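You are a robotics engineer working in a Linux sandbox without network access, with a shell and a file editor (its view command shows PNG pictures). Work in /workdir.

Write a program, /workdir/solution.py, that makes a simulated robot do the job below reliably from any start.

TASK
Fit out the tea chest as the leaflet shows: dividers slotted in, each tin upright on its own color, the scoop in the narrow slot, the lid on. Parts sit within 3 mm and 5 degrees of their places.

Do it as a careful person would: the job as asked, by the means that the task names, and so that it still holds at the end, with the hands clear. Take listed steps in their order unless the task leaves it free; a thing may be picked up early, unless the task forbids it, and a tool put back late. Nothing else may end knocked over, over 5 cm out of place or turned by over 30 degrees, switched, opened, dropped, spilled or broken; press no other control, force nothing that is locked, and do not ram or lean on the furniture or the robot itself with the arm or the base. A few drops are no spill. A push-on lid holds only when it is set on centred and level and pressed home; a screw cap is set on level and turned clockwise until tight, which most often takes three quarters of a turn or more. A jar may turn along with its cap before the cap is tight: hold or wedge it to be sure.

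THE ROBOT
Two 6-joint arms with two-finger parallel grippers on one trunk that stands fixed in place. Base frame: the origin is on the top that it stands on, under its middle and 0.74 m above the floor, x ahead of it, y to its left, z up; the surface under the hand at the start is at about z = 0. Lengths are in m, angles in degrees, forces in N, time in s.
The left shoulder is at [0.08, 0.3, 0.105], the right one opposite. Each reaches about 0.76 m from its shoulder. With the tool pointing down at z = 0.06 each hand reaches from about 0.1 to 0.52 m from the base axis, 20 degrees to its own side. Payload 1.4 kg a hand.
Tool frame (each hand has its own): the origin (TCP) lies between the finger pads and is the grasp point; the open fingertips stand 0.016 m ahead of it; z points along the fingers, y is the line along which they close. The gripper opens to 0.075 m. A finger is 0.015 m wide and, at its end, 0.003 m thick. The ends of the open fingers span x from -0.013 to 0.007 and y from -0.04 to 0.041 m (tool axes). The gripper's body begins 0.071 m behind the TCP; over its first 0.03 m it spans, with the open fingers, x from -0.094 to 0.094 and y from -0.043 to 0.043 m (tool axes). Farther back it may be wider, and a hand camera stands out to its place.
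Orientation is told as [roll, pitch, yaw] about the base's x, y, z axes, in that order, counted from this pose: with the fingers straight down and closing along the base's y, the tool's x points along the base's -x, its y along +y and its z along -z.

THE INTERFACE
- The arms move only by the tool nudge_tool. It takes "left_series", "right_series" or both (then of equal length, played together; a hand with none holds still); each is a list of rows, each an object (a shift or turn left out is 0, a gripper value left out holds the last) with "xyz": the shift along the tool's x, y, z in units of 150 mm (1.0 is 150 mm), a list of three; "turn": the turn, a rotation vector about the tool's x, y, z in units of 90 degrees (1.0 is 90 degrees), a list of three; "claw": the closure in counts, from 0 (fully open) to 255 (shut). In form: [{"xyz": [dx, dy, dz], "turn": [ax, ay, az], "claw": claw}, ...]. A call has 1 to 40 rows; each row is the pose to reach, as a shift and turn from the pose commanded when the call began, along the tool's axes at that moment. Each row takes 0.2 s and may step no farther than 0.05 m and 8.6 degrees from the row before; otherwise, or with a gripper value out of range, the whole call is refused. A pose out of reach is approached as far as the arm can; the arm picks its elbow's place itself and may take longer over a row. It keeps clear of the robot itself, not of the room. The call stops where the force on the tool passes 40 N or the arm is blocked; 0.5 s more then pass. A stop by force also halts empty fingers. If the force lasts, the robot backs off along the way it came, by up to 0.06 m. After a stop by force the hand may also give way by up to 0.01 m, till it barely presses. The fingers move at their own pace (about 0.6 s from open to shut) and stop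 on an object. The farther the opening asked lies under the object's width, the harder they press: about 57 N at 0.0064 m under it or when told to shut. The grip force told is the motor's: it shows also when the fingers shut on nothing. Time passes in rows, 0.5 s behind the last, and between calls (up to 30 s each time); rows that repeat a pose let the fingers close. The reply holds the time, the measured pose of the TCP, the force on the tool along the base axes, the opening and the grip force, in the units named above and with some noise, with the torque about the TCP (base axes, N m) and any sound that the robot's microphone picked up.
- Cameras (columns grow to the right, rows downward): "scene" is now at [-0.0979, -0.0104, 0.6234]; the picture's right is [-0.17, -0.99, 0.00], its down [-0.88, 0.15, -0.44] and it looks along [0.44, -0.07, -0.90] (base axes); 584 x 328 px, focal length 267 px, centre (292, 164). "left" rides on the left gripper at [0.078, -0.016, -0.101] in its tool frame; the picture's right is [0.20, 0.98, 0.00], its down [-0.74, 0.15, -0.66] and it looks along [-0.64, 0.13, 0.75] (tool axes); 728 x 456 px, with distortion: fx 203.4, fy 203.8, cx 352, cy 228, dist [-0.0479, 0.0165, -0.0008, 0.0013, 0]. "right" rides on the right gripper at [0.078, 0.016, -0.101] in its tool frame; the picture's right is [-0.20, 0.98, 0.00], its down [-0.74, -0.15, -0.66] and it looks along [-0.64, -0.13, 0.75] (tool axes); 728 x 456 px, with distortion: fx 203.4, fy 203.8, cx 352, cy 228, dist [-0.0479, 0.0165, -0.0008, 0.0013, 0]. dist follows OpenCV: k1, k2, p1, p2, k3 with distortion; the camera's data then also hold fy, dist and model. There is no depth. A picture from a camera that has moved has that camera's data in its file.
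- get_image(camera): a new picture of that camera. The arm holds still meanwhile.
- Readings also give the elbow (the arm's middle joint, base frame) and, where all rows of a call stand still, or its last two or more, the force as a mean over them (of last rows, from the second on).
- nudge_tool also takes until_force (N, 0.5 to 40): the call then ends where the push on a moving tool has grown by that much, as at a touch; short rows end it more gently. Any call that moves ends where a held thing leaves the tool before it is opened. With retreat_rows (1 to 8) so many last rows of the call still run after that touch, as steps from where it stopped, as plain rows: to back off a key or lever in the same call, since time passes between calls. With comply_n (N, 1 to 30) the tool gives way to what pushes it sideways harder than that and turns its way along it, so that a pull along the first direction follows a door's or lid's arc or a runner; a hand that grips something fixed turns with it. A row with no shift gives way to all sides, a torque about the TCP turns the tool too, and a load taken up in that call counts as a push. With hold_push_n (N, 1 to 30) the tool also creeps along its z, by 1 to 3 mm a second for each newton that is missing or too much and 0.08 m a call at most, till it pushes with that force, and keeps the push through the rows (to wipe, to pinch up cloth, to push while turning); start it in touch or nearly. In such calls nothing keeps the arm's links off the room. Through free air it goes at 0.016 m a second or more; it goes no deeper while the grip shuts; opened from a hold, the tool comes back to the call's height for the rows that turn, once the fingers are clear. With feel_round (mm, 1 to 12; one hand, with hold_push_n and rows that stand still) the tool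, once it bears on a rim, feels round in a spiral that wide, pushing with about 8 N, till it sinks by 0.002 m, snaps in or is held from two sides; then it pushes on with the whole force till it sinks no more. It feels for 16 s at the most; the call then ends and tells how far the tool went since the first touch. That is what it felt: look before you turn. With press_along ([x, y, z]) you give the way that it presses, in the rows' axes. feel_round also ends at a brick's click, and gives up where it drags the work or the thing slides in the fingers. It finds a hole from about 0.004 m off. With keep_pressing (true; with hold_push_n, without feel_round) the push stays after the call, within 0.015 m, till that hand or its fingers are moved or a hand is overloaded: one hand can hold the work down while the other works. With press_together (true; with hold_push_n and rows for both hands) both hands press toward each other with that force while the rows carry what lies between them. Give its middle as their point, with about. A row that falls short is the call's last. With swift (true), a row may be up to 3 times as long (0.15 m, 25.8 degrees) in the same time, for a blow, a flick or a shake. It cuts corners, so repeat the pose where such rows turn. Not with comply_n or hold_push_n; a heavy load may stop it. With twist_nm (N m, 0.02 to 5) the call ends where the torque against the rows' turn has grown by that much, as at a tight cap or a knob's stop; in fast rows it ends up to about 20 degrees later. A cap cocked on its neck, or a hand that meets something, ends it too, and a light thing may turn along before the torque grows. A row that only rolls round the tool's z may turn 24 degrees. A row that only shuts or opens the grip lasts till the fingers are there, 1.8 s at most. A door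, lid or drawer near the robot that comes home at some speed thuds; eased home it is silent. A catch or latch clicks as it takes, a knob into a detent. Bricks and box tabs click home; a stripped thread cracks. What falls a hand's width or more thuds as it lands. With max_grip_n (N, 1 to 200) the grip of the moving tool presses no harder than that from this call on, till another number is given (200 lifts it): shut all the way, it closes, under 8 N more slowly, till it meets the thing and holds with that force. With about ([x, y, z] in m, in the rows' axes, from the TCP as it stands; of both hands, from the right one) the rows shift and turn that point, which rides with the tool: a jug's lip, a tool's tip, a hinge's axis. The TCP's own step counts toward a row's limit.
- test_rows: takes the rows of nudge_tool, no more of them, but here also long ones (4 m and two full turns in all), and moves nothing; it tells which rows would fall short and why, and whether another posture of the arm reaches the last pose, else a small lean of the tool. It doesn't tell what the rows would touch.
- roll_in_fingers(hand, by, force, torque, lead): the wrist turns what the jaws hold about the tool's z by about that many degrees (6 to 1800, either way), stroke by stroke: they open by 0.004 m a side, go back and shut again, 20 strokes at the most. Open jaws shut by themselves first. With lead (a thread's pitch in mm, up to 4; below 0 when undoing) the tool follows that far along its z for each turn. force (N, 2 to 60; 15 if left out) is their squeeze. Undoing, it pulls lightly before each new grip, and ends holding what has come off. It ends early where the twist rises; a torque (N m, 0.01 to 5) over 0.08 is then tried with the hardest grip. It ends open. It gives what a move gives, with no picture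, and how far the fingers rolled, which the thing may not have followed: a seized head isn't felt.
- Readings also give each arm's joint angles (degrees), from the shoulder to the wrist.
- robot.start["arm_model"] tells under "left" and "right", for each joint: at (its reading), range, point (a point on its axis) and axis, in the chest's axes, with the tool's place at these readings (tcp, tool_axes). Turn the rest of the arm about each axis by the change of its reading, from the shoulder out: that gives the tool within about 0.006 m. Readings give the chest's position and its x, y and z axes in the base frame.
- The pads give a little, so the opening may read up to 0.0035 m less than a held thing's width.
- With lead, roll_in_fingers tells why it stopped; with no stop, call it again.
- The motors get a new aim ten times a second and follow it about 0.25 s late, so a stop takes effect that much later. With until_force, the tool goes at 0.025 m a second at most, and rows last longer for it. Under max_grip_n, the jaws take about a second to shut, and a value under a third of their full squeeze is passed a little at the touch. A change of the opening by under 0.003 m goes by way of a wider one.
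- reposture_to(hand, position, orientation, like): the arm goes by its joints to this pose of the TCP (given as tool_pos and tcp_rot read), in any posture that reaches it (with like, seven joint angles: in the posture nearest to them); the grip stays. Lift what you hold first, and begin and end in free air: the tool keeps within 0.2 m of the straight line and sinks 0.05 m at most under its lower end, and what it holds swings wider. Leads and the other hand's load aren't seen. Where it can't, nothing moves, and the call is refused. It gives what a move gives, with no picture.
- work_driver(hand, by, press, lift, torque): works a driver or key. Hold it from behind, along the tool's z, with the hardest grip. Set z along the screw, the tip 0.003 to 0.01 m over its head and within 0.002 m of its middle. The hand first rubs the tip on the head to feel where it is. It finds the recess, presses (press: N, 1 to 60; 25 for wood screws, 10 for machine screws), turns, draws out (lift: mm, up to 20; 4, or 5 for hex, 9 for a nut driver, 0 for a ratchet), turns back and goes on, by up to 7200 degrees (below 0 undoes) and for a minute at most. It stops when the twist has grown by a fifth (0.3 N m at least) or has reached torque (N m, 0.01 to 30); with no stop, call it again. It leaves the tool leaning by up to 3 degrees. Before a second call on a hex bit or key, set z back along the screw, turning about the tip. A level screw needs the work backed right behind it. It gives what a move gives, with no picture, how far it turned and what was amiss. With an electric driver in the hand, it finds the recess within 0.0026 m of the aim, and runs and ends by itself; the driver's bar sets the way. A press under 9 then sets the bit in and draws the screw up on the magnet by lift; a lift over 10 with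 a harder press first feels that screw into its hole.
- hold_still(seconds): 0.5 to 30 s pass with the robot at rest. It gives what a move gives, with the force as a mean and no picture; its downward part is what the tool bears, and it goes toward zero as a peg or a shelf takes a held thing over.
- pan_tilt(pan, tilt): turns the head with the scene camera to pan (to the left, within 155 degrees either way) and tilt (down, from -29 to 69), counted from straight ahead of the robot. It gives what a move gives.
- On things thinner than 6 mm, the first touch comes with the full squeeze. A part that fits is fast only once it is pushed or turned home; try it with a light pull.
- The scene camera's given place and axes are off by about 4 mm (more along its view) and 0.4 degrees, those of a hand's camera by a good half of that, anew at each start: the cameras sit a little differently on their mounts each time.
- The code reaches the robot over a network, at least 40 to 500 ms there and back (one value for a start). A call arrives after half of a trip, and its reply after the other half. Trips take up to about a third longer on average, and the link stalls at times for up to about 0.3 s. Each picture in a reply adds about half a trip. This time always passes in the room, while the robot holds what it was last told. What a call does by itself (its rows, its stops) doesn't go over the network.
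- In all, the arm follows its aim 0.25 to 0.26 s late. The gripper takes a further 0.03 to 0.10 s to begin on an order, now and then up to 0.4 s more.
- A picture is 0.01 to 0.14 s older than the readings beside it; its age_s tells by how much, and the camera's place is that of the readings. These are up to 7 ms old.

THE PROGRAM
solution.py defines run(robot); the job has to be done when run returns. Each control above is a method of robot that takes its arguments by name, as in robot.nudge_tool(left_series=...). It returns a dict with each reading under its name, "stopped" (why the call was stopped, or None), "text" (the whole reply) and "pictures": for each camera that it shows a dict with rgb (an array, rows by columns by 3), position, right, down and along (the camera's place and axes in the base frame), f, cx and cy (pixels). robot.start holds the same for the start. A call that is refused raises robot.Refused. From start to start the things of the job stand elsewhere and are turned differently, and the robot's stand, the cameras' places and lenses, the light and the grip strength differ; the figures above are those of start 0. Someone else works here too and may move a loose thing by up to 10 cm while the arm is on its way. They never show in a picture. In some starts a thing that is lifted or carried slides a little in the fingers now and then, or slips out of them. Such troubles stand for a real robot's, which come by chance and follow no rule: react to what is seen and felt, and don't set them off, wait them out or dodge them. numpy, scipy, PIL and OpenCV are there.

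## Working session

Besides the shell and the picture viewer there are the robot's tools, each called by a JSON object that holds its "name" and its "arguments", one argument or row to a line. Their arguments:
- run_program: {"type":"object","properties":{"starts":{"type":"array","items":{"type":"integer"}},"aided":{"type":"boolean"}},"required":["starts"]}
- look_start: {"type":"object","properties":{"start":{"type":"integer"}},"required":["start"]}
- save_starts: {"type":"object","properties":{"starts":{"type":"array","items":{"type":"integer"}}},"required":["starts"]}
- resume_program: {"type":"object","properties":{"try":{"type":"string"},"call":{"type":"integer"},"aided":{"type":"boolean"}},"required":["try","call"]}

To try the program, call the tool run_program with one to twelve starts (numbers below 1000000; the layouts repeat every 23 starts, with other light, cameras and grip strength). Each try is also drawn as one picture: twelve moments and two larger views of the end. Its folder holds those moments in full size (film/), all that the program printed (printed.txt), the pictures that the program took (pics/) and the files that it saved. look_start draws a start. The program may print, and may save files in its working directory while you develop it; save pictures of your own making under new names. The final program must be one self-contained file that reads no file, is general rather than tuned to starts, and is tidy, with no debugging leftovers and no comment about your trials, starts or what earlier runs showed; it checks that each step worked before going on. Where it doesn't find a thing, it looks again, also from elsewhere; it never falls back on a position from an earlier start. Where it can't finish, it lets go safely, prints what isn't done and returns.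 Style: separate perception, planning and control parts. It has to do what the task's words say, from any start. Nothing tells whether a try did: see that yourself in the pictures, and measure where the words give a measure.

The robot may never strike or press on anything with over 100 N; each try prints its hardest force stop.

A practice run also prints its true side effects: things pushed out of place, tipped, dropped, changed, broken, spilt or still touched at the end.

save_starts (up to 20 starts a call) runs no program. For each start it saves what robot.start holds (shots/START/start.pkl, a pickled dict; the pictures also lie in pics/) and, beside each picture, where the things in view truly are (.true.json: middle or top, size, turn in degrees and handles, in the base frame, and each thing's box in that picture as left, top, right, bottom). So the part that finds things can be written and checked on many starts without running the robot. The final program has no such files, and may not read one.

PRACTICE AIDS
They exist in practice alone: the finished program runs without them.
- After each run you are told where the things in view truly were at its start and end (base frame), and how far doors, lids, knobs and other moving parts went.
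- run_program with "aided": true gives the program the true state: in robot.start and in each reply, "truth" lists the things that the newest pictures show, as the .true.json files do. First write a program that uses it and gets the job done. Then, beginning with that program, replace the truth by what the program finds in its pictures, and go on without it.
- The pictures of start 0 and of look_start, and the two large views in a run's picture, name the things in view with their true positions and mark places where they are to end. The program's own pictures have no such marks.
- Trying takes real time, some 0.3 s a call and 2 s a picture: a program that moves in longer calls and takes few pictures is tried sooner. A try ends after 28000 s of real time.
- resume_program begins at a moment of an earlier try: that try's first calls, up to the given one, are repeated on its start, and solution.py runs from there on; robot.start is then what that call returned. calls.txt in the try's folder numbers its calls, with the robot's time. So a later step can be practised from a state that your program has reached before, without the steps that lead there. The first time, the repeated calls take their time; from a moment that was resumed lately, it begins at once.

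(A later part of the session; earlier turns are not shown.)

```bash
cd /workdir; cat src/0_head.py src/1_parts.py src/1b_things.py
```

```text
"""Fits out the tea chest: dividers, tins, scoop and lid, in the leaflet's order.

The scene camera finds the things roughly.  Every grasp and every fit is then steered by a hand
camera, which measures the part and the chest in the same picture, so that the errors of the
arm's readings drop out.  Poses are 4 x 4 matrices in the base frame; lengths are in metres.
"""
from collections import namedtuple
from functools import cached_property

import cv2
import numpy as np
from scipy.spatial.transform import Rotation

# ======================================================================================
# Geometry
# ======================================================================================

X, Y, Z = np.eye(3)
DEG = np.pi / 180
TOOL_DOWN = np.diag([-1.0, 1.0, -1.0])


def pose(rotation=None, position=None):
    result = np.eye(4)
    if rotation is not None:
        result[:3, :3] = rotation
    if position is not None:
        result[:3, 3] = position
    return result


def turn(vector):
    """Rotation matrix of a rotation vector."""
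    return Rotation.from_rotvec(vector).as_matrix()


def turn_of(frame):
    """Rotation vector of a pose."""
    return Rotation.from_matrix(frame[:3, :3]).as_rotvec()


def upright(x=0.0, y=0.0, z=0.0, yaw=0.0):
    c, s = np.cos(yaw), np.sin(yaw)
    return np.array([[c, -s, 0, x], [s, c, 0, y], [0, 0, 1, z], [0, 0, 0, 1.0]])


def yaw_of(frame):
    return np.arctan2(frame[1, 0], frame[0, 0])


def lean_of(frame):
    """Angle between a pose's z axis and the vertical."""
    return np.arccos(np.clip(frame[2, 2], -1, 1))


def inverse(frame):
    return pose(frame[:3, :3].T, -frame[:3, :3].T @ frame[:3, 3])


def carry(frame, points):
    """Points given in a frame, expressed in that frame's parent."""
    return np.asarray(points) @ frame[:3, :3].T + frame[:3, 3]


def shifted(frame, offset):
    return pose(frame[:3, :3], frame[:3, 3] + offset)


def blend(start, end, share):
    """The pose that lies a share of the way from start to end."""
    rotation = start[:3, :3] @ turn(share * turn_of(inverse(start) @ end))
    return pose(rotation, start[:3, 3] + share * (end[:3, 3] - start[:3, 3]))


def gap_between(a, b):
    """Distance and angle between two poses."""
    return np.linalg.norm(a[:3, 3] - b[:3, 3]), np.linalg.norm(turn_of(inverse(a) @ b))


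def stray(points, a, b):
    """How far apart sideways the points of a thing lie at two of its poses."""
    return np.linalg.norm((carry(a, points) - carry(b, points))[:, :2], axis=1).max()


def nearest_rotation(matrix):
    u, _, v = np.linalg.svd(matrix)
    return u @ v


def grid(xs, ys, zs):
    return np.stack(np.meshgrid(xs, ys, zs, indexing="ij"), -1).reshape(-1, 3).astype(float)


def circle(radius, z, count=48):
    angles = np.arange(count) * 2 * np.pi / count
    return np.stack([radius * np.cos(angles), radius * np.sin(angles), np.full(count, z)], 1)


def box(x0, x1, y0, y1, z0, z1):
    return np.sort([[x0, y0, z0], [x1, y1, z1]], 0)


def corners(solid):
    return grid(*solid.T)


def ramp(values, low, high):
    return np.clip((values - low) / (high - low), 0, 1)

# ======================================================================================
# What the things look like.  Each has its origin in the middle of its foot.
# ======================================================================================

FLOOR, LEDGE, RIM = 0.008, 0.039, 0.046      # heights in the chest
PITCH, CELLS_Y, SLOT_Y = 0.057, 0.022, -0.0587
TIN_RADIUS, TIN_TOP, TIN_HEIGHT = 0.0235, 0.0219, 0.060      # the top's radius is that of its colour
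TIN_BAND = (0.0048, 0.0445)      # a tin's side shows its colour between these heights
LYING = pose(turn(np.pi / 2 * Y), [-TIN_HEIGHT / 2, 0, TIN_RADIUS])      # a fallen tin, with its cap toward x
DIVIDER_HEIGHT, DIVIDER_HALF = 0.038, 0.0025
REST_PITCH, REST_TOP = 0.036, 0.008
LID_TOP, KNOB_TOP, KNOB_RADIUS = 0.0415, 0.064, 0.011
HANDLE_HALF, HANDLE_TOP, BOWL = 0.0065, 0.017, 0.019      # the scoop's bowl begins at that x

# The leaflet's cells, as (column, row), in the order of its steps.
CELLS = {"blue": (1, 1), "green": (0, 1), "red": (-1, 1),
         "black": (1, -1), "purple": (0, -1), "yellow": (-1, -1)}

# Mixes of red, green and blue (relative to the table) in which a thing stands out.  Those of the
# colours are zero or less for the table, for steel and for white.
PALE = np.array([1, 1, 1]) / 3
TINTS = {"red": np.array([0.9, -0.5, -0.4]), "green": np.array([-0.85, 1.0, -0.2]),
         "blue": np.array([-0.9, 0.0, 0.66]), "yellow": np.array([0.4, 0.4, -0.8]),
         "purple": np.array([0.2, -1.0, 0.68]), "black": -PALE,
         "scoop": np.array([1.0, 0.1, -1.1])}
IN_SHADOW = 0.6      # leniency for edges that a shadow can turn from light to dark


def cell_centre(colour):
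    column, row = CELLS[colour]
    return np.array([column * PITCH, CELLS_Y + row * PITCH / 2])


def line(start, end, side, tint=PALE, leniency=0.0, spacing=0.004):
    """Samples of a straight edge, one row each: place, direction, the side on which the tint is
    stronger, the tint, and how much any other change of colour counts as well."""
    start, end = np.array(start, float), np.array(end, float)
    length = np.linalg.norm(end - start)
    along = (end - start) / length
    count = int(length / spacing) + 1
    trim = min(0.0015, length / 3)
    steps = np.linspace(trim, length - trim, count) if count > 1 else np.array([length / 2])
    rest = np.tile(np.r_[along, side, tint, leniency], (count, 1))
    return np.hstack([start + steps[:, None] * along, rest])


def rectangle(x, y, z, half_x, half_y, tint=PALE, leniency=0.0):
    """A level outline whose inside has more of the tint."""
    return np.vstack(
        [line([x - half_x, y + s * half_y, z], [x + half_x, y + s * half_y, z], -s * Y, tint, leniency)
         for s in (-1, 1)] +
        [line([x + s * half_x, y - half_y, z], [x + s * half_x, y + half_y, z], -s * X, tint, leniency)
         for s in (-1, 1)])


def loop(points, tint, side=None, spacing=0.003):
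    """A level, closed curve that has more of the tint inside, or on the given side."""
    points = np.vstack([points, points[:1]])
    ends = np.r_[0, np.cumsum(np.linalg.norm(np.diff(points, axis=0), axis=1))]
    marks = np.linspace(0, ends[-1], round(ends[-1] / spacing), endpoint=False)
    places = np.column_stack([np.interp(marks, ends, column) for column in points.T])
    along = np.roll(places, -1, 0) - np.roll(places, 1, 0)
    along /= np.linalg.norm(along, axis=1, keepdims=True)
    sides = np.cross(Z, along) if side is None else np.tile(side, (len(places), 1))
    return np.hstack([places, along, sides, np.tile(np.r_[tint, 0], (len(places), 1))])


def oval(x0, x1, half_y, z, corner):
    """Points round a level rectangle with round corners."""
    rim = carry(upright(yaw=np.pi / 32), circle(corner, z, 32))
    rim[:, 0] += np.where(rim[:, 0] > 0, x1 - corner, x0 + corner)
    rim[:, 1] += np.where(rim[:, 1] > 0, half_y - corner, corner - half_y)
    return rim


def rounded_block(x0, x1, half_y, height, corner, bevels):
    """Points on a block with round corners and softened lower and upper edges."""
    rims = []
    for angle in np.linspace(0, np.pi / 2, 4):
        for bevel, face, way in zip(bevels, (0, height), (1, -1)):
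            inset, rise = bevel * (1 - np.sin(angle)), bevel * (1 - np.cos(angle))
            rims.append(oval(x0 + inset, x1 - inset, half_y - inset, face + way * rise, corner - inset))
    return np.vstack(rims)


class Shape:
    """A thing's look: fixed edges, rounded lumps (points, tint) whose outlines depend on the
    view, and the boxes that hide its edges."""

    def __init__(self, edges=(), lumps=(), solids=()):
        self.edges = np.vstack([np.zeros((0, 13)), *edges])
        self.lumps = list(lumps)
        self.solids = np.array(solids).reshape(-1, 2, 3)

    def moved(self, frame):
        """The same shape set into another by a pose that turns it by quarter turns only."""
        edges = self.edges.copy()
        edges[:, :3] = carry(frame, edges[:, :3])
        edges[:, 3:6] = edges[:, 3:6] @ frame[:3, :3].T
        edges[:, 6:9] = edges[:, 6:9] @ frame[:3, :3].T
        return Shape([edges], [(carry(frame, points), tint) for points, tint in self.lumps],
                     [np.sort(carry(frame, solid), 0) for solid in self.solids])

    def __add__(self, other):
        return Shape([self.edges, other.edges], self.lumps + other.lumps,
                     [*self.solids, *other.solids])


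def chest_shape(filled=()):
    """The chest; the patches of the filled cells are covered."""
    inner, back, front, groove = 0.0832, 0.0767, -0.0327, 0.003
    lip_x, lip_y, slot_half = 0.0899, 0.0834, 0.018
    top = RIM - 0.0004
    edges = [rectangle(0, 0, top, lip_x, lip_y),
             rectangle(0, 0, LEDGE, 0.095, 0.0885, -PALE),
             rectangle(0, 0, 0, 0.095, 0.0885, -PALE),
             rectangle(0, SLOT_Y, top, inner, slot_half, -PALE)]
    for colour in CELLS:
        if colour not in filled:
            edges += [rectangle(*cell_centre(colour), FLOOR, 0.0222, 0.0222),
                      rectangle(*cell_centre(colour), FLOOR, 0.0195, 0.0195, -PALE)]
    walls = [(s * X, s * inner * X, Y, [front, CELLS_Y, back]) for s in (-1, 1)]
    walls += [(s * Y, y * Y, X, [-inner, -PITCH / 2, PITCH / 2, inner])
              for s, y in ((1, back), (-1, front))]
    for out, face, along, stops in walls:
        for i, (a, b) in enumerate(zip(stops, stops[1:])):
            a, b = a + groove * (i > 0), b - groove * (i < len(stops) - 2)
            edges.append(line(face + a * along + top * Z, face + b * along + top * Z, out))
        for stop in stops[1:-1]:
            for s in (-1, 1):
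                mouth = face + (stop + s * groove) * along + top * Z
                edges += [line(mouth, mouth + 0.004 * out, s * along),
                          line(mouth, mouth - 0.033 * Z, s * along)]
    solids = [box(-0.095, 0.095, -0.0885, 0.0885, 0, FLOOR),
              box(-lip_x, lip_x, back, lip_y, 0, top),
              box(-lip_x, lip_x, SLOT_Y + slot_half, front, 0, top),
              box(-lip_x, lip_x, -lip_y, SLOT_Y - slot_half, 0, top)]
    for s in (-1, 1):
        solids += [box(s * inner, s * lip_x, -lip_y, lip_y, 0, top),
                   box(s * lip_x, s * 0.095, -0.0885, 0.0885, 0, LEDGE),
                   box(-0.095, 0.095, s * lip_y, s * 0.0885, 0, LEDGE)]
    return Shape(edges, solids=solids)


def divider_shape(half_length, top_notches=(), bottom_notches=()):
    """On top, a darker strip of end grain shows at each end and beside each notch."""
    half, top, notch, grain = DIVIDER_HALF, DIVIDER_HEIGHT, 0.0029, 0.00125

    def pieces(notches):
        stops = [-half_length] + [x + s * notch for x in notches for s in (-1, 1)] + [half_length]
        return list(zip(stops[::2], stops[1::2]))

    def across(x, side):
        return line([x, -half, top], [x, half, top], side * X, PALE, IN_SHADOW, 0.002)

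    edges, solids = [], [box(-half_length, half_length, -half, half, top / 2 - 0.001, top / 2 + 0.001)]
    for a, b in pieces(top_notches):
        edges += [line([a, s * half, top], [b, s * half, top], -s * Y, PALE, IN_SHADOW, 0.002) for s in (-1, 1)]
        edges += [across(x + s * inset, s) for x, s in ((a, 1), (b, -1)) for inset in (0, grain)]
        solids.append(box(a, b, -half, half, top / 2, top))
    for a, b in pieces(bottom_notches):
        edges += [line([a, s * half, 0], [b, s * half, 0], Z, leniency=1) for s in (-1, 1)]
        solids.append(box(a, b, -half, half, 0, top / 2))
    for x in bottom_notches:
        edges += [across(x + s * (notch + inset), s * side) for s in (-1, 1) for inset, side in ((0, -1), (grain, 1))]
    return Shape(edges, solids=solids)


def rest_shape():
    edges = [rectangle(0, 0, z, 0.055, 0.05, -PALE, IN_SHADOW) for z in (0.001, REST_TOP - 0.001)]
    return Shape(edges, solids=[box(-0.055, 0.055, -0.05, 0.05, 0, REST_TOP - 0.001)])


def tin_shape(colour):
    """The colour shows on top, and between the steel of the cap and that of the foot."""
    rings = [(TIN_TOP, TIN_HEIGHT, None), (0.0234, TIN_BAND[1], -Z), (0.0233, TIN_BAND[0], Z)]
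    core = [box(-x, x, -y, y, 0, TIN_HEIGHT + 0.0003) for x, y, _ in circle(TIN_RADIUS + 0.0002, 0, 32)[1:8]]
    return Shape([loop(circle(radius, z, 96), TINTS[colour], side) for radius, z, side in rings], solids=core)


def fallen_tin_shape(colour):
    rims = [circle(TIN_RADIUS, z) for z in (0, *TIN_BAND, TIN_HEIGHT)]
    drums = zip(map(np.vstack, zip(rims, rims[1:])), (None, TINTS[colour], None))
    return (tin_shape(colour) + Shape(lumps=drums)).moved(LYING)


def scoop_shape():
    tint = TINTS["scoop"]
    handle = rounded_block(-0.075, BOWL + 0.004, HANDLE_HALF, HANDLE_TOP, 0.0035, (0.003, 0.0007))
    bowl = rounded_block(BOWL, 0.075, 0.015, 0.018, 0.0125, (0.0085, 0.0003))
    return Shape([loop(oval(BOWL + 0.0026, 0.0726, 0.0125, 0.0184, 0.011), -PALE)], [(handle, tint), (bowl, tint)])


def lid_shape():
    edges = [rectangle(0, 0, LID_TOP, 0.0713, 0.0648),
             rectangle(0, 0, 0.04, 0.095, 0.0885, leniency=1),
             rectangle(0, 0, 0, 0.095, 0.0885, -PALE)]
    return Shape(edges, solids=[box(-0.095, 0.095, -0.0885, 0.0885, 0, 0.04)])


# A pattern lists likenesses, each with a weight and the spots where it is expected.


def frame_spots(half_x, half_y, z, count=9):
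    xs, ys = np.linspace(-half_x, half_x, count), np.linspace(-half_y, half_y, count)
    return np.vstack([grid(xs, [-half_y, half_y], [z]), grid([-half_x, half_x], ys[1:-1], [z])])


def chest_pattern(filled=()):
    pattern = [("bright", 0.6, frame_spots(0.087, 0.081, RIM)),
               ("bright", 0.2, grid(np.linspace(-0.07, 0.07, 8), [-0.0367], [RIM])),
               ("bright", -0.6, frame_spots(0.094, 0.088, LEDGE + 0.002)),
               ("bright", -0.2, grid(np.linspace(-0.07, 0.07, 8), [SLOT_Y], [RIM]))]
    for colour in CELLS:
        spots = circle(0.016, FLOOR + TIN_HEIGHT * (colour in filled), 8)
        pattern.append((colour, 0.17, spots + np.r_[cell_centre(colour), 0]))
    return pattern


def divider_pattern(rows, foot):
    """Dividers that stand side by side at a height, each given by its half length and its y."""
    top = foot + DIVIDER_HEIGHT
    tops = np.vstack([grid(np.arange(0.004 - half, half, 0.009), [y], [top]) for half, y in rows])
    ends = np.vstack([grid([-half - 0.014, -half - 0.007, half + 0.007, half + 0.014], [y], [top])
                      for half, y in rows])
    return [("bright", 1.3, tops), ("bright", -1.0, np.vstack([tops + 0.008 * Y, tops - 0.008 * Y])),
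            ("bright", -0.3, ends), ("maple", 0.2, tops)]


def rest_pattern(rows):
    plate = grid(np.linspace(-0.048, 0.048, 6), [-0.046, -0.018, 0.018, 0.046], [REST_TOP])
    if rows:
        return divider_pattern(rows, REST_TOP) + [("walnut", 0.3, plate)]
    return [("walnut", 1.0, plate), ("walnut", -1.0, frame_spots(0.064, 0.059, REST_TOP))]
< truncated lines 344-396 >
....062, 0.100, -0.036, 0.036, -0.125, -0.088)


def finger_pieces(opening):
    """The corner points of the convex pieces of both fingers, in the tool frame."""
    pieces = []
    for side in (-1, 1):
        sections = [grid([x0, x1], [side * opening / 2, side * (opening / 2 + thick)], [z])
                    for z, thick, x0, x1 in FINGER]
        pieces += [np.vstack(pair) for pair in zip(sections, sections[1:])]
    return pieces


def finger_shape(side):
    """The outline of the open fingers as the camera of that hand sees it."""
    lines = [([-0.0432, 0.0376, -0.046], [-0.0076, 0.0376, 0.016], Y),
             ([-0.0424, -0.0374, -0.0362], [-0.0069, -0.0374, 0.012], -Y),
             ([-0.002, 0.0277, -0.0706], [-0.002, 0.0013, -0.0706], -Z)]
    for s in (-1, 1):
        lines += [([0.007, s * 0.0424, -0.009], [0.007, s * 0.0604, -0.053], -s * Y),
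                  ([0.007, s * 0.04, 0.0098], [0.007, s * 0.04285, -0.006], -s * Y)]
    mirror = np.array([1, -side, 1])
    return Shape([line(mirror * a, mirror * b, mirror * dark, -PALE, spacing=0.002) for a, b, dark in lines])


def finger_points(opening):
    depths = [0.016, 0.012, 0.008, 0.004, 0, -0.005, -0.01, -0.016, -0.023, -0.031, -0.04, -0.05, -0.06]
    table = np.array(FINGER[::-1])
    points = []
    for z in depths:
        thick, x0, x1 = (np.interp(z, table[:, 0], column) for column in table.T[1:])
        ys = np.outer([-1, 1], [opening / 2, opening / 2 + thick]).ravel()
        points.append(grid(np.linspace(x0, x1, 4), ys, [z]))
    return np.vstack(points)


def hull_points(solid, spacing):
    """Points on the faces of a box."""
    points = grid(*[np.linspace(a, b, int(np.ceil((b - a) / spacing)) + 1) for a, b in solid.T])
    return points[np.isclose(points[:, None], solid).any((1, 2))]


HAND_POINTS = np.vstack([hull_points(solid, 0.04) for solid in (HAND_BODY, HAND_MOTOR, HAND_CAMERA)])
ARM_RADIUS = 0.035


def block(solid, rounding=0.0):
    """A box with rounded upright edges, as middle, half sizes and that radius."""
    return np.r_[solid.mean(0), np.ptp(solid, axis=0) / 2, rounding]


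def post(radius, z0, z1):
    return block(box(-radius, radius, -radius, radius, z0, z1), radius)


TRUNK = [(upright(), np.array([post(0.025, 0, 0.7), post(0.045, 0, 0.05)]))] + [
    (upright(0.06, y), np.array([post(0.042, 0, 0.14), block(box(-0.036, 0.036, -0.1, 0.1, -0.01, 0.004))]))
    for y in (-0.3, 0.3)]
# The robot keeps a hand out of these boxes round its arms' feet, and its fingers that far from the upper arm.
KEEP_OUT = [(upright(0.06, y), np.array([block(box(-0.044, 0.044, -0.108, 0.108, -0.01, 0.053))])) for y in (-0.3, 0.3)]
KEEP_OFF = 0.049

# ======================================================================================
# The things of the job
# ======================================================================================


class Thing:
    """Something on the table.  What stands in it (parts with their seats) moves along with it.

    A search for its pattern tries the given yaws.  From one score on the thing is likely to be there,
    and from another, to which its edges add, it is sure to be.  A fit of its shape in a new place
    needs enough support, and is checked against its lookalike poses.  A slim thing doesn't tell its
    own distance and lean well.
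    """

    yaws, likely, sure, errors = np.radians(range(0, 360, 4)), 0.85, 1.27, (0.0005, 0.3 * DEG)
    turns, lookalikes, enough, slim = (0,), [], 0.55, False
    name = shape = pattern = blocks = landmarks = None

    def __init__(self):
        self.pose = None
        self.contents = {}
        self.measured = None      # where a hand's camera last found it
        self.refuted = []      # places where it was sought in vain since then

    @property
    def top(self):
        return (self.blocks[:, 2] + self.blocks[:, 5]).max()

    def move_to(self, frame):
        self.pose = frame
        for part, seat in self.contents.items():
            part.pose = None if frame is None else frame @ seat @ part.offset
            part.measured = part.measured if frame is None else part.pose

    def alike(self, frame):
        """Of the poses that look like the given one, the one turned most like the thing's."""
        return max((frame @ upright(yaw=yaw) for yaw in self.turns), key=lambda f: f[:3, 0] @ self.pose[:3, 0])

    def bodies(self, frame):
        """Points on each of the thing's blocks."""
        return [carry(frame, row[:3] + (np.vstack([circle(row[6], z, 12) for z in (-row[5], 0, row[5])]) if row[6]
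                                        else hull_points(np.array([-row[3:6], row[3:6]]), 0.02)))
                for row in self.blocks]

    def outline(self, frame):
        return np.vstack(self.bodies(frame))


class Chest(Thing):
    name, errors, enough = "chest", (0.0006, 0.25 * DEG, 0.0006, 0.15 * DEG), 0.45
    blocks = np.array([block(solid) for solid in chest_shape().solids])

    @property
    def tins(self):
        return [part for part in self.contents if isinstance(part, Tin)]

    @property
    def shape(self):
        return sum((part.shape.moved(seat) for part, seat in self.contents.items() if isinstance(part, Divider)),
                   chest_shape([tin.colour for tin in self.tins]))

    @property
    def landmarks(self):
        """The tops of its tins, which can be picked out from much farther off than its own edges."""
        tops = [loop(carry(self.contents[tin] @ tin.offset, circle(TIN_TOP, TIN_HEIGHT)), TINTS[tin.colour])
                for tin in self.tins]
        return Shape(tops) if len(tops) > 1 else None

    @property
    def walls(self):
        """The boxes that hide what goes into it."""
        return np.vstack([self.shape.solids] + [tin.shape.moved(tin.seat).solids for tin in self.tins])

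    @property
    def pattern(self):
        return chest_pattern([tin.colour for tin in self.tins])

    @property
    def sure(self):
        return 1.2 - 0.03 * len(self.tins)


class Rest(Thing):
    name, yaws, errors = "divider rest", np.radians(range(0, 360, 2)), (0.001, 0.5 * DEG)
    sure, enough = 1.2, 0.45
    landmarks = Shape(lumps=[(corners(box(-0.055, 0.055, -0.05, 0.05, 0.0005, REST_TOP - 0.0005)), -PALE)])
    blocks = np.array([block(box(-0.055, 0.055, -0.05, 0.05, 0, REST_TOP))]
                      + [block(box(s * 0.032, s * 0.05, -0.045, 0.045, 0, 0.02)) for s in (-1, 1)])

    @property
    def shape(self):
        return sum((part.shape.moved(seat) for part, seat in self.contents.items()), rest_shape())

    @property
    def lookalikes(self):
        """It looks much the same when turned about the middle of what stands in it."""
        rows = [seat[1, 3] for seat in self.contents.values()]
        return [upright(0, min(rows) + max(rows), 0, np.pi)] if rows else []

    @property
    def pattern(self):
        return rest_pattern([(part.half_length, seat[1, 3]) for part, seat in self.contents.items()])


class Leaflet(Thing):
    name, yaws, pattern = "leaflet", np.radians(range(-12, 13, 3)), leaflet_pattern()
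    blocks = np.array([block(box(0.5 * z, 0.19, -0.21, 0.21, z, z + 0.03)) for z in np.arange(0, 0.26, 0.03)])


class Part(Thing):
    """A thing that goes into the chest, where it sinks by its depth into its seat.

    It looks the same after each of its turns.  The fingers come to it with the given opening and
    find it that wide.  Play is how well it must be lined up to go in.
    Give is how far it may slide in the fingers (shifts and turns in the tool's axes), and trust
    the weight of each new look at it there.  Leeway is how far it may lie from its seat (in its
    own axes), and tolerance how far it is left lying, which grows so that it isn't set anew for ever.
    """

    turns, depth, rise, relay_cost = (0, np.pi), RIM - FLOOR, 0.045, 2.5
    jitter, trust, tolerance = 0.8, 0.0, 0.002
    give = np.array([0.004, 0.00005, 0.004, 0.05 * DEG, 5 * DEG, 0.05 * DEG])
    leeway = np.array([0.002, 0.002, 0.0002, 0.2 * DEG, 0.2 * DEG, 2 * DEG])
    seat = width = opening = play = None
    grips = grip_costs = ()
    offset = upright()      # from its seat in the chest or the rest, as measured last
    tries = 0      # how often it has been set into the chest; for the lid, since the chest was measured
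    fallen = None      # stands in for it while it lies on its side

    def is_home(self):
        distance, angle = gap_between(self.offset, upright())
        return distance < self.tolerance + 0.0002 * self.tries and angle < 3 * DEG

    def width_at(self, grip):
        return self.width

    def add_grips(self, x, z, yaws, tilts):
        """Tool poses with their costs.  The middle of the fingers' last 16 mm is at (x, 0, z);
        the hand's camera is toward the yaw, and the hand leans that way by the tilt."""
        self.grips = np.array([*self.grips, *(
            upright(x, 0, z, yaw * DEG) @ pose(turn(tilt * DEG * Y) @ np.diag([1.0, -1, -1]))
            @ pose(position=-0.008 * Z) for yaw in yaws for tilt in tilts)])
        self.grip_costs += tuple((tilt / (24 if tilt > 0 else 16)) ** 2 for _ in yaws for tilt in tilts)


class Divider(Part):
    width, opening, play = 2 * DIVIDER_HALF, 0.028, 0.002
    jitter, tolerance, relay_cost, enough = 0.3, 0.0025, 12, 0.4
    errors, lookalikes = (0.003, 5 * DEG), [upright(y=y) for y in (-0.0035, 0.0035)]
    leeway = np.array([0.002, 0.001, 0.0001, DEG, 0.05 * DEG, DEG])

    def __init__(self, name, half_length, grip_x, seat, **notches):
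        super().__init__()
        self.name, self.half_length, self.seat = name, half_length, seat
        self.shape, self.pattern = divider_shape(half_length, **notches), divider_pattern([(half_length, 0)], 0)
        self.blocks = np.array([block(box(-half_length, half_length, -DIVIDER_HALF, DIVIDER_HALF,
                                          0, DIVIDER_HEIGHT))])
        self.add_grips(grip_x, DIVIDER_HEIGHT - 0.016, [0], range(-24, 37, 6))


class Tin(Part):
    width, opening, play, trust = 2 * TIN_RADIUS, 0.068, 0.0013, 0.5
    turns, yaws, errors = tuple(np.radians(range(0, 360, 15))), np.radians(range(0, 180, 15)), (0.001, DEG)
    blocks = np.array([post(TIN_RADIUS, 0, TIN_HEIGHT)])
    upper_part = np.vstack([circle(TIN_RADIUS, z, 16) for z in (0.035, TIN_HEIGHT)])

    def __init__(self, colour):
        super().__init__()
        self.name, self.colour, self.seat = colour + " tin", colour, upright(*cell_centre(colour), FLOOR)
        self.shape, self.pattern = tin_shape(colour), tin_pattern(colour)
        self.sure = {"black": 1.27, "yellow": 1.2}.get(colour, 1.1)
        self.add_grips(0, TIN_HEIGHT - 0.009, [0], range(-12, 49, 6))


class FallenTin(Part):
    """It is taken at a slant, so that the hand can stand it up.  Where there is no room for that,
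    it is first carried into the open, by its ends if need be."""

    width, opening, turns, errors, enough = Tin.width, 0.073, (0,), (0.002, 5 * DEG), 0.6
    yaws, lookalikes = np.radians(range(0, 360, 15)), [upright(sum(TIN_BAND) - TIN_HEIGHT, yaw=np.pi)]
    blocks = np.array([block(box(-TIN_HEIGHT / 2, TIN_HEIGHT / 2, -TIN_RADIUS, TIN_RADIUS, 0, 2 * TIN_RADIUS))])

    def __init__(self, tin):
        super().__init__()
        self.name, self.tin, self.pose = "fallen " + tin.name, tin, tin.pose
        self.shape, self.pattern = fallen_tin_shape(tin.colour), fallen_tin_pattern(tin.colour)
        self.add_grips(0.019, TIN_RADIUS + 0.001, [0, 180], [-39, -36, -33, 39, 42, 45])
        self.add_grips(0, TIN_RADIUS + 0.003, [0, 90, 180, 270], [-30, -15, 0, 15, 30, 45])

    def width_at(self, grip):
        return TIN_HEIGHT if abs(grip[0, 1]) > 0.7 else Tin.width


class Scoop(Part):
    name, shape, pattern, likely = "scoop", scoop_shape(), scoop_pattern(), 0.91
    width, opening, play, slim = 2 * HANDLE_HALF, 0.036, 0.002, True
    turns, seat, errors, rise = (0,), upright(0, SLOT_Y, FLOOR), (0.002, 3 * DEG), 0.072
    blocks = np.array([block(box(-0.075, BOWL, -HANDLE_HALF, HANDLE_HALF, 0, HANDLE_TOP)),
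                       block(box(BOWL, 0.075, -0.015, 0.015, 0, 0.018))])

    def __init__(self):
        super().__init__()
        self.add_grips(0, 0.0155, [0, 180], range(-12, 31, 6))


class Lid(Part):
    name, shape, pattern, likely, sure = "lid", lid_shape(), lid_pattern(), 0.95, 1.4
    width, opening = 2 * KNOB_RADIUS, 0.05
    yaws, seat, depth = np.radians(range(0, 180, 4)), upright(0, 0, LEDGE), FLOOR + TIN_HEIGHT - LEDGE
    lookalikes, relay_cost = [upright(yaw=np.pi / 2)], 6
    give = np.array([0.003, 0.001, 0.003, 2 * DEG, 3 * DEG, 3 * DEG])
    blocks = np.array([block(box(-0.095, 0.095, -0.0885, 0.0885, 0, LID_TOP)), post(KNOB_RADIUS, LID_TOP, KNOB_TOP)])

    def __init__(self):
        super().__init__()
        self.add_grips(0, KNOB_TOP - 0.009, range(0, 180, 30), range(-8, 33, 8))

    def is_home(self):
        """A lid whose sides all lie below the top of the lip is held in place by it."""
        x, y, z = self.offset[:3, 3]
        return z + 0.09 * lean_of(self.offset) < 0.0035 and np.hypot(x, y) < 0.007


class Workplace:
    """All things, as far as their places are known."""

    def __init__(self):
        self.chest, self.rest, self.leaflets = Chest(), Rest(), []
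        self.dividers = [Divider("long divider", 0.086, 0, upright(0, CELLS_Y, FLOOR),
                                 top_notches=(-PITCH / 2, PITCH / 2))]
        self.dividers += [Divider(f"{order} short divider", 0.0575, -0.02,
                                  upright(s * PITCH / 2, CELLS_Y, FLOOR, np.pi / 2), bottom_notches=(0,))
                          for order, s in (("first", -1), ("second", 1))]
        self.rest.contents = {part: upright(0, (1 - i) * REST_PITCH, REST_TOP)
                              for i, part in enumerate(self.dividers)}
        self.tins = [Tin(colour) for colour in CELLS]
        self.scoop, self.lid = Scoop(), Lid()
        self.parts = self.dividers + self.tins + [self.scoop, self.lid]
        self.left_end = 0.0      # the y up to which the job's own things have been found

    @property
    def things(self):
        return [self.chest, self.rest, *self.leaflets, *(part.fallen or part for part in self.parts)]

    def others(self, skip=None):
        """The things whose places are known."""
        return [thing for thing in self.things if thing is not skip and thing.pose is not None]

    def obstacles(self, skip=None):
        """Things count where they are known to be, or else where they were measured last."""
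        places = [(thing.measured if thing.pose is None else thing.pose, thing.blocks)
                  for thing in self.things if thing is not skip]
        return [(frame, blocks) for frame, blocks in places if frame is not None]

    def holder(self, part):
        """The chest or the rest that a part stands in, else the part itself."""
        return next((thing for thing in (self.chest, self.rest) if part in thing.contents), part)
```

```bash
cd /workdir; sed -n 228,292p src/1_parts.py; cat src/2_perception.py
```

```text
            ("bright", -0.3, ends), ("maple", 0.2, tops)]


def rest_pattern(rows):
    plate = grid(np.linspace(-0.048, 0.048, 6), [-0.046, -0.018, 0.018, 0.046], [REST_TOP])
    if rows:
        return divider_pattern(rows, REST_TOP) + [("walnut", 0.3, plate)]
    return [("walnut", 1.0, plate), ("walnut", -1.0, frame_spots(0.064, 0.059, REST_TOP))]


def tin_pattern(colour):
    """A tin's top: a white label between two segments of its colour."""
    label = grid(np.linspace(-0.013, 0.013, 5), [-0.002, 0.002], [TIN_HEIGHT])
    segments = np.vstack([grid([-0.009, 0, 0.009], [-0.014, 0.014], [TIN_HEIGHT]),
                          grid([0], [-0.018, 0.018], [TIN_HEIGHT])])
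    contrast = {"black": 0.7, "yellow": 0.1}.get(colour, 0.3)
    return [("bright", contrast, label), ("bright", -contrast, segments), (colour, 1.1 - contrast, segments),
            (colour, -0.3, label), (colour, -0.4, circle(0.03, TIN_HEIGHT, 12))]


def fallen_tin_pattern(colour):
    """Two rings of its colour, between which the label may or may not show."""
    def on_top(heights):
        return carry(LYING, np.vstack([circle(TIN_RADIUS, z, 16)[6:11] for z in heights]))

    return [(colour, 0.9, on_top([0.008, 0.04])), (colour, 0.2, on_top([0.018, 0.03])),
            (colour, -0.3, on_top([0.053])), (colour, -0.6, frame_spots(0.042, 0.036, TIN_RADIUS, 5))]


def scoop_pattern():
    handle, bowl = np.arange(-0.07, 0.012, 0.008), np.arange(0.028, 0.07, 0.008)
    flanks = grid(handle, [-0.015, 0.015], [0.008])
    around = np.vstack([grid(bowl, [-0.025, 0.025], [0.008]), grid([-0.085, 0.085], [-0.004, 0, 0.004], [0.008])])
    return [("warm", 0.9, grid(handle, [-0.002, 0.002], [0.012])), ("warm", -0.9, flanks),
            ("warm", 0.55, grid(bowl, [-0.011, 0, 0.011], [0.012])), ("warm", -0.55, around),
            ("table", 0.25, grid(handle, [-0.025, 0.025], [0]))]


def lid_pattern():
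    inlay, border = frame_spots(0.066, 0.0595, LID_TOP), frame_spots(0.077, 0.0705, LID_TOP)
    return [("bright", 0.6, inlay), ("bright", -0.6, border), ("maple", 0.2, inlay), ("walnut", 0.3, border),
            ("walnut", 0.2, frame_spots(0.089, 0.0825, 0.04))]


def leaflet_pattern():
    def on_sheet(ys, zs):
        spots = grid([0], ys, zs)
        return spots + 0.5 * spots[:, 2:] * X

    across, up = np.linspace(-0.18, 0.18, 12), np.linspace(0.02, 0.16, 6)
    return [("white", 0.4, on_sheet(across, [0.012])), ("white", -0.4, grid([-0.012], across, [0])),
            ("white", 0.6, on_sheet([-0.2, -0.19, 0.19, 0.2], up)),
            ("white", -0.6, on_sheet([-0.232, -0.222, 0.222, 0.232], up))]


# A finger's section at several depths along the tool: (z, thickness, least x, greatest x).
FINGER = [(0.016, 0.003, -0.008, 0.007), (-0.010, 0.0078, -0.027, 0.008),
          (-0.050, 0.024, -0.062, 0.009), (-0.072, 0.025, -0.094, 0.009)]
HAND_BODY = box(-0.094, 0.012, -0.047, 0.047, -0.105, -0.065)
HAND_MOTOR = box(-0.078, -0.010, -0.034, 0.034, -0.20, -0.105)
HAND_CAMERA = box(0.062, 0.100, -0.036, 0.036, -0.125, -0.088)


def finger_pieces(opening):
    """The corner points of the convex pieces of both fingers, in the tool frame."""

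# ======================================================================================
# Perception
# ======================================================================================

Fit = namedtuple("Fit", "pose support points")


class View:
    """A picture with its camera.  Its colours are counted relative to the table's."""

    TABLE = grid(np.arange(0.0, 0.52, 0.008), np.arange(-0.6, 0.6, 0.008), [0.0])

    def __init__(self, picture):
        axes = np.array([picture["right"], picture["down"], picture["along"]], float).T
        self.pose = pose(nearest_rotation(axes), picture["position"])
        self.focal = np.array([picture["f"], picture.get("fy", picture["f"])], float)
        self.centre = np.array([picture["cx"], picture["cy"]], float)
        self.distortion = picture.get("dist", [0.0] * 5)
        self.rgb = cv2.GaussianBlur(np.asarray(picture["rgb"], np.float32), (0, 0), 0.6)
        self.size = np.array(self.rgb.shape[1::-1])
        self.blocked = np.zeros(self.rgb.shape[:2], np.uint8)
        self._maps = {}

    def rays(self, points):
        """Undistorted picture coordinates of points, and their depths."""
        local = carry(inverse(self.pose), points)
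        return local[..., :2] / np.maximum(local[..., 2:], 1e-3), local[..., 2]

    def pixels(self, points):
        flat = np.clip(self.rays(points)[0], -4, 4)
        x, y = flat[..., 0], flat[..., 1]
        k1, k2, p1, p2, k3 = self.distortion
        r2 = x * x + y * y
        gain = 1 + r2 * (k1 + r2 * (k2 + r2 * k3))
        bent = np.stack([x * gain + 2 * p1 * x * y + p2 * (r2 + 2 * x * x),
                         y * gain + p1 * (r2 + 2 * y * y) + 2 * p2 * x * y], -1)
        return bent * self.focal + self.centre

    def shows(self, points, blocked=None):
        """Which points lie in the picture and aren't behind something that was marked."""
        pixels = np.rint(self.pixels(points)).astype(int)
        inside = ((pixels >= 3) & (pixels < self.size - 3)).all(-1) & (self.rays(points)[1] > 0.02)
        pixels = np.clip(pixels, 0, self.size - 1)
        blocked = self.blocked if blocked is None else blocked
        return inside & (blocked[pixels[..., 1], pixels[..., 0]] == 0)

    def apart(self, shape, a, b):
        """By how many pixels a shape's edges differ between two poses, on average."""
        points = np.vstack([shape.edges, lump_outlines(self, shape, a)])[:, :3]
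        points = points[self.shows(carry(a, points))]
        gaps = np.linalg.norm(self.pixels(carry(a, points)) - self.pixels(carry(b, points)), axis=1)
        return gaps.mean() if len(gaps) else 0.0

    def covered(self, bodies, margin=2):
        """The blocked pixels, together with those near the outlines of convex bodies."""
        blocked = self.blocked.copy()
        for points in bodies:
            points = points[self.rays(points)[1] > 0.005]
            if len(points) < 3:
                continue
            hull = points[cv2.convexHull(self.rays(points)[0].astype(np.float32), returnPoints=False)[:, 0]]
            shares = np.linspace(0, 1, 6, endpoint=False)[:, None]
            rim = hull[:, None] + shares * (np.roll(hull, -1, 0) - hull)[:, None]
            outline = np.clip(self.pixels(rim.reshape(-1, 3)), -4000, 4000).round().astype(np.int32)
            cv2.fillPoly(blocked, [outline], 1)
            cv2.polylines(blocked, [outline], True, 1, 2 * margin + 1)
        return blocked

    def block_hand(self, tool, opening, margin=4):
        pieces = finger_pieces(opening) + [corners(HAND_BODY), corners(HAND_MOTOR)]
        self.blocked = self.covered([carry(tool, piece) for piece in pieces], margin)

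    @cached_property
    def relative(self):
        spots = np.rint(self.pixels(self.TABLE[self.shows(self.TABLE)])).astype(int)
        colours = self.rgb[spots[:, 1], spots[:, 0]] if len(spots) > 50 else self.rgb.reshape(-1, 3)
        return (self.rgb + 8) / (np.median(colours, 0).astype(np.float32) + 8)

    def likeness(self, name):
        """A picture of how much each pixel looks like a colour or a material."""
        if not self._maps:
            logs = np.log(self.relative)
            a, b, light = logs[..., 0] - logs[..., 1], logs[..., 2] - logs[..., 1], logs.mean(2)
            neutral = ramp(a, 0.06, -0.01) * ramp(a, -0.32, -0.22) * ramp(b, -0.02, 0.06) * ramp(b, 0.42, 0.3)
            self._maps = {
                "red": ramp(a, 0.25, 0.5) * ramp(b, 0.45, 0.3),
                "green": ramp(a, -0.2, -0.4) * ramp(b, 0.12, -0.02),
                "blue": ramp(b - a, 0.45, 0.75) * ramp(a, 0.0, -0.15) * ramp(b, 0.1, 0.25),
                "yellow": ramp(b, -0.3, -0.55) * ramp(a, 0.25, 0.15) * ramp(a, -0.25, -0.15),
                "purple": ramp(b, 0.28, 0.5) * ramp(a, -0.02, 0.1),
                "black": neutral * ramp(light, -0.2, -0.45),
                "bright": ramp(light, -0.6, 0.4),
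                "white": neutral * ramp(light, -0.2, 0.1),
                "warm": ramp(a - b, -0.15, 0.45) * ramp(a, 0.45, 0.3) * ramp(a, -0.3, -0.15),
                "walnut": ramp(a, 0.03, 0.12) * ramp(light, -0.15, -0.4) * ramp(a, 0.55, 0.4),
                "maple": ramp(light, -0.1, 0.25) * ramp(b, 0.05, -0.03) * ramp(b, -0.35, -0.25)
                * ramp(a, 0.14, 0.08) * ramp(a, -0.14, -0.08),
                "table": ramp(np.hypot(a, b), 0.16, 0.08) * ramp(light, -0.6, -0.35),
            }
        return self._maps[name]


def hidden_by(solids, points, eye, slack=0.0004):
    """Which points are hidden from the eye by boxes."""
    if not len(solids) or not len(points):
        return np.zeros(len(points), bool)
    way = eye - points
    way = np.where(np.abs(way) < 1e-9, 1e-9, way)[:, None]
    a = (solids[:, 0] + slack - points[:, None]) / way
    b = (solids[:, 1] - slack - points[:, None]) / way
    enter, leave = np.minimum(a, b).max(2), np.maximum(a, b).min(2)
    return ((leave > np.maximum(enter, 0)) & (enter < 1)).any(1)


def lump_outlines(view, shape, frame, spacing=0.003):
    """Edge samples along the outer outline of a shape's lumps, in the shape's frame."""
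    hulls = []
    for points, _ in shape.lumps:
        flat = view.rays(carry(frame, points))[0].astype(np.float32)
        order = cv2.convexHull(flat, returnPoints=False)[:, 0]
        hulls.append((points[order], flat[order]))
    found = [np.zeros((0, 13))]
    for i, (points, tint) in enumerate(shape.lumps):
        if tint is None:
            continue
        rim = np.vstack([hulls[i][0], hulls[i][0][:1]])
        lengths = np.linalg.norm(np.diff(rim, axis=0), axis=1)
        ends = np.cumsum(lengths)
        marks = np.arange(spacing / 2, ends[-1], spacing)
        piece = np.searchsorted(ends, marks)
        along = (rim[piece + 1] - rim[piece]) / lengths[piece, None]
        places = rim[piece + 1] - (ends[piece] - marks)[:, None] * along
        keep = np.ones(len(places), bool)
        flat = view.rays(carry(frame, places))[0]
        for other, (_, outline) in enumerate(hulls):
            if other != i:
                keep &= [cv2.pointPolygonTest(outline, (float(x), float(y)), True) < -0.008 for x, y in flat]
        found.append(np.hstack([places, along, points.mean(0) - places,
                                np.tile(np.r_[tint, 0], (len(places), 1))])[keep])
    return np.vstack(found)


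def match_edges(view, edges, frame, radius):
    """Looks across each edge sample for the edge in the picture.  Gives the pixel found, the
    edge's normal there, and its contrast as it would be in full light."""
    places = carry(frame, edges[:, :3])
    here = view.pixels(places)
    tangent = view.pixels(places + 1e-4 * edges[:, 3:6] @ frame[:3, :3].T) - here
    length = np.linalg.norm(tangent, axis=1, keepdims=True)
    tangent /= length + 1e-12
    normal = tangent[:, ::-1] * [-1, 1]
    side = view.pixels(places + 1e-4 * edges[:, 6:9] @ frame[:3, :3].T) - here
    normal *= np.where((side * normal).sum(1) < 0, -1, 1)[:, None]

    steps = np.arange(-radius - 1, radius + 1.01, 0.5)
    colours = 0
    for offset in (-1, 0, 1):
        spots = ((here + offset * tangent)[:, None] + steps[:, None] * normal[:, None]).astype(np.float32)
        colours = colours + cv2.remap(view.relative, spots, None, cv2.INTER_CUBIC) / 3
    profile = np.einsum("nsc,nc->ns", colours, edges[:, 9:12])
    tinted = np.where(edges[:, 9:12].max(1, keepdims=True) > 0, np.maximum(profile, 0), profile)
    change = edges[:, 12:] * np.sqrt(np.square(colours[:, 2:] - colours[:, :-2]).mean(2))
    slope, steps = np.maximum(tinted[:, 2:] - tinted[:, :-2], change), steps[1:-1]
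    peak = (slope[:, 1:-1] >= slope[:, :-2]) & (slope[:, 1:-1] > slope[:, 2:])
    merit = np.sqrt(slope[:, 1:-1]) * np.exp(-0.5 * (steps[1:-1] / radius) ** 2)
    best, rows = np.argmax(merit * peak, 1) + 1, np.arange(len(edges))
    contrast = slope[rows, best] * peak[rows, best - 1]

    # The tint tells which edge it is; the whole of its rise tells where that edge lies.
    slope = np.maximum(profile[:, 2:] - profile[:, :-2], change)
    for _ in range(3):
        best = np.clip(best + np.argmax([slope[rows, best + i] for i in (-1, 0, 1)], 0) - 1, 1, len(steps) - 2)
    a, b, c = slope[rows, best - 1], slope[rows, best], slope[rows, best + 1]
    offsets = steps[best] + 0.25 * np.clip((a - c) / np.minimum(a - 2 * b + c, -1e-9), -1, 1)
    light = 0.2 + 0.8 * ramp(colours[rows, best + 1].mean(1), 0, 1)
    return here + offsets[:, None] * normal, normal, contrast / light


def fit_shape(view, shape, guess, spread, radii=(6, 4, 2.5, 1.5, 1.5), pivot=None, start=None,
              blocked=None, walls=None):
    """Moves a shape till its edges lie on those in the picture.

    spread holds how far it may be from the guess (three shifts, three turns, in the axes of the
    pivot); start is the first such offset to try; walls, a pose with boxes, may hide edges.
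    The support of the result is the share of the visible edges that were found in place, with
    those that run along each of the shape's axes counting alike.
    """
    pivot = guess if pivot is None else pivot
    stiffness = np.diag(1 / np.square(spread))
    offset = np.zeros(6) if start is None else np.array(start, float)
    link, eye = inverse(pivot) @ guess, view.pose[:3, 3]

    def placed():
        return pivot @ pose(turn(offset[3:]), offset[:3]) @ link

    for radius in radii:
        frame = placed()
        edges = shape.edges[~hidden_by(shape.solids, shape.edges[:, :3], carry(inverse(frame), eye))]
        edges = np.vstack([edges, lump_outlines(view, shape, frame)])
        places = carry(frame, edges[:, :3])
        seen = view.shows(places, blocked)
        if walls is not None:
            back = inverse(walls[0])
            seen &= ~hidden_by(walls[1], carry(back, places), carry(back, eye))
        if seen.sum() < 12:
            return Fit(guess, 0.0, 0)
        edges, places = edges[seen], places[seen]
        found, normal, contrast = match_edges(view, edges, frame, radius)
        trust = ramp(contrast, 0.015, 0.1)
        here = view.pixels(places)
        pull = np.stack([((view.pixels(places + 1e-5 * axis) - here) * normal).sum(1) / 1e-5
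                         for axis in pivot[:3, :3].T], 1)
        arms = carry(inverse(pivot), places) - offset[:3]
        jacobian = np.hstack([pull, np.cross(arms, pull)])
        misfit = ((here - found) * normal).sum(1)
        for scale in (0.8, 0.5, 0.35, 0.35):
            weight = trust / (1 + (misfit / (scale * radius)) ** 2) ** 2 / (0.3 * radius) ** 2
            change = -np.linalg.solve(jacobian.T @ (jacobian * weight[:, None]) + stiffness,
                                      jacobian.T @ (weight * misfit) + stiffness @ offset)
            offset += change
            misfit += jacobian @ change
    agreeing = (np.abs(misfit) < 0.7) & (contrast > 0.03)
    runs = np.abs(edges[:, 3:6]).argmax(1)
    return Fit(placed(), np.average(agreeing, weights=np.minimum(1, 30 / np.bincount(runs)[runs])), agreeing.sum())


def scan(view, pattern, area, step, yaws, count=3, blocked=None, taken=()):
    """Slides a pattern over an area of the table (least and greatest x and y).  A pattern lists
    likenesses, each with a weight and the spots where it's expected.  Gives the best scores
    with their poses, away from the places that are taken by obstacles."""
    pad = int(max(np.hypot(*points.T[:2]).max() for _, _, points in pattern) / step) + 2
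    xs, ys = (np.arange(low - pad * step, high + (pad + 0.5) * step, step) for low, high in area)
    sights, layers = {}, []
    for name, weight, points in pattern:
        levels = np.round(points[:, 2] / 0.002) * 0.002
        for z in np.unique(levels):
            if z not in sights:
                plane = grid(xs, ys, [z]).reshape(len(xs), len(ys), 3)
                sights[z] = view.pixels(plane).astype(np.float32), view.shows(plane, blocked)
            layer = np.where(sights[z][1], cv2.remap(view.likeness(name), sights[z][0], None, cv2.INTER_LINEAR),
                             np.float32(0.3))
            layers.append((layer * np.float32(weight / len(points)), points[levels == z]))
    rows, columns = len(xs) - 2 * pad, len(ys) - 2 * pad
    scores = np.zeros((len(yaws), rows, columns), np.float32)
    for score, yaw in zip(scores, yaws):
        for layer, points in layers:
            for i, j in np.rint(carry(upright(yaw=yaw), points)[:, :2] / step).astype(int) + pad:
                score += layer[i:i + rows, j:j + columns]
    room = distance_to(taken, grid(xs[pad:-pad], ys[pad:-pad], [0.004])).reshape(rows, columns)
    scores[:, room < 0.012] = -np.inf
    peaks, near = [], int(0.012 / step) + 1
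    for _ in range(count):
        k, i, j = np.unravel_index(scores.argmax(), scores.shape)
        peaks.append((float(scores[k, i, j]), upright(xs[i + pad], ys[j + pad], 0, yaws[k])))
        alike = np.cos(np.asarray(yaws) - yaws[k]) > np.cos(25 * DEG)
        scores[alike, max(i - near, 0):i + near, max(j - near, 0):j + near] = -np.inf
    return peaks
```

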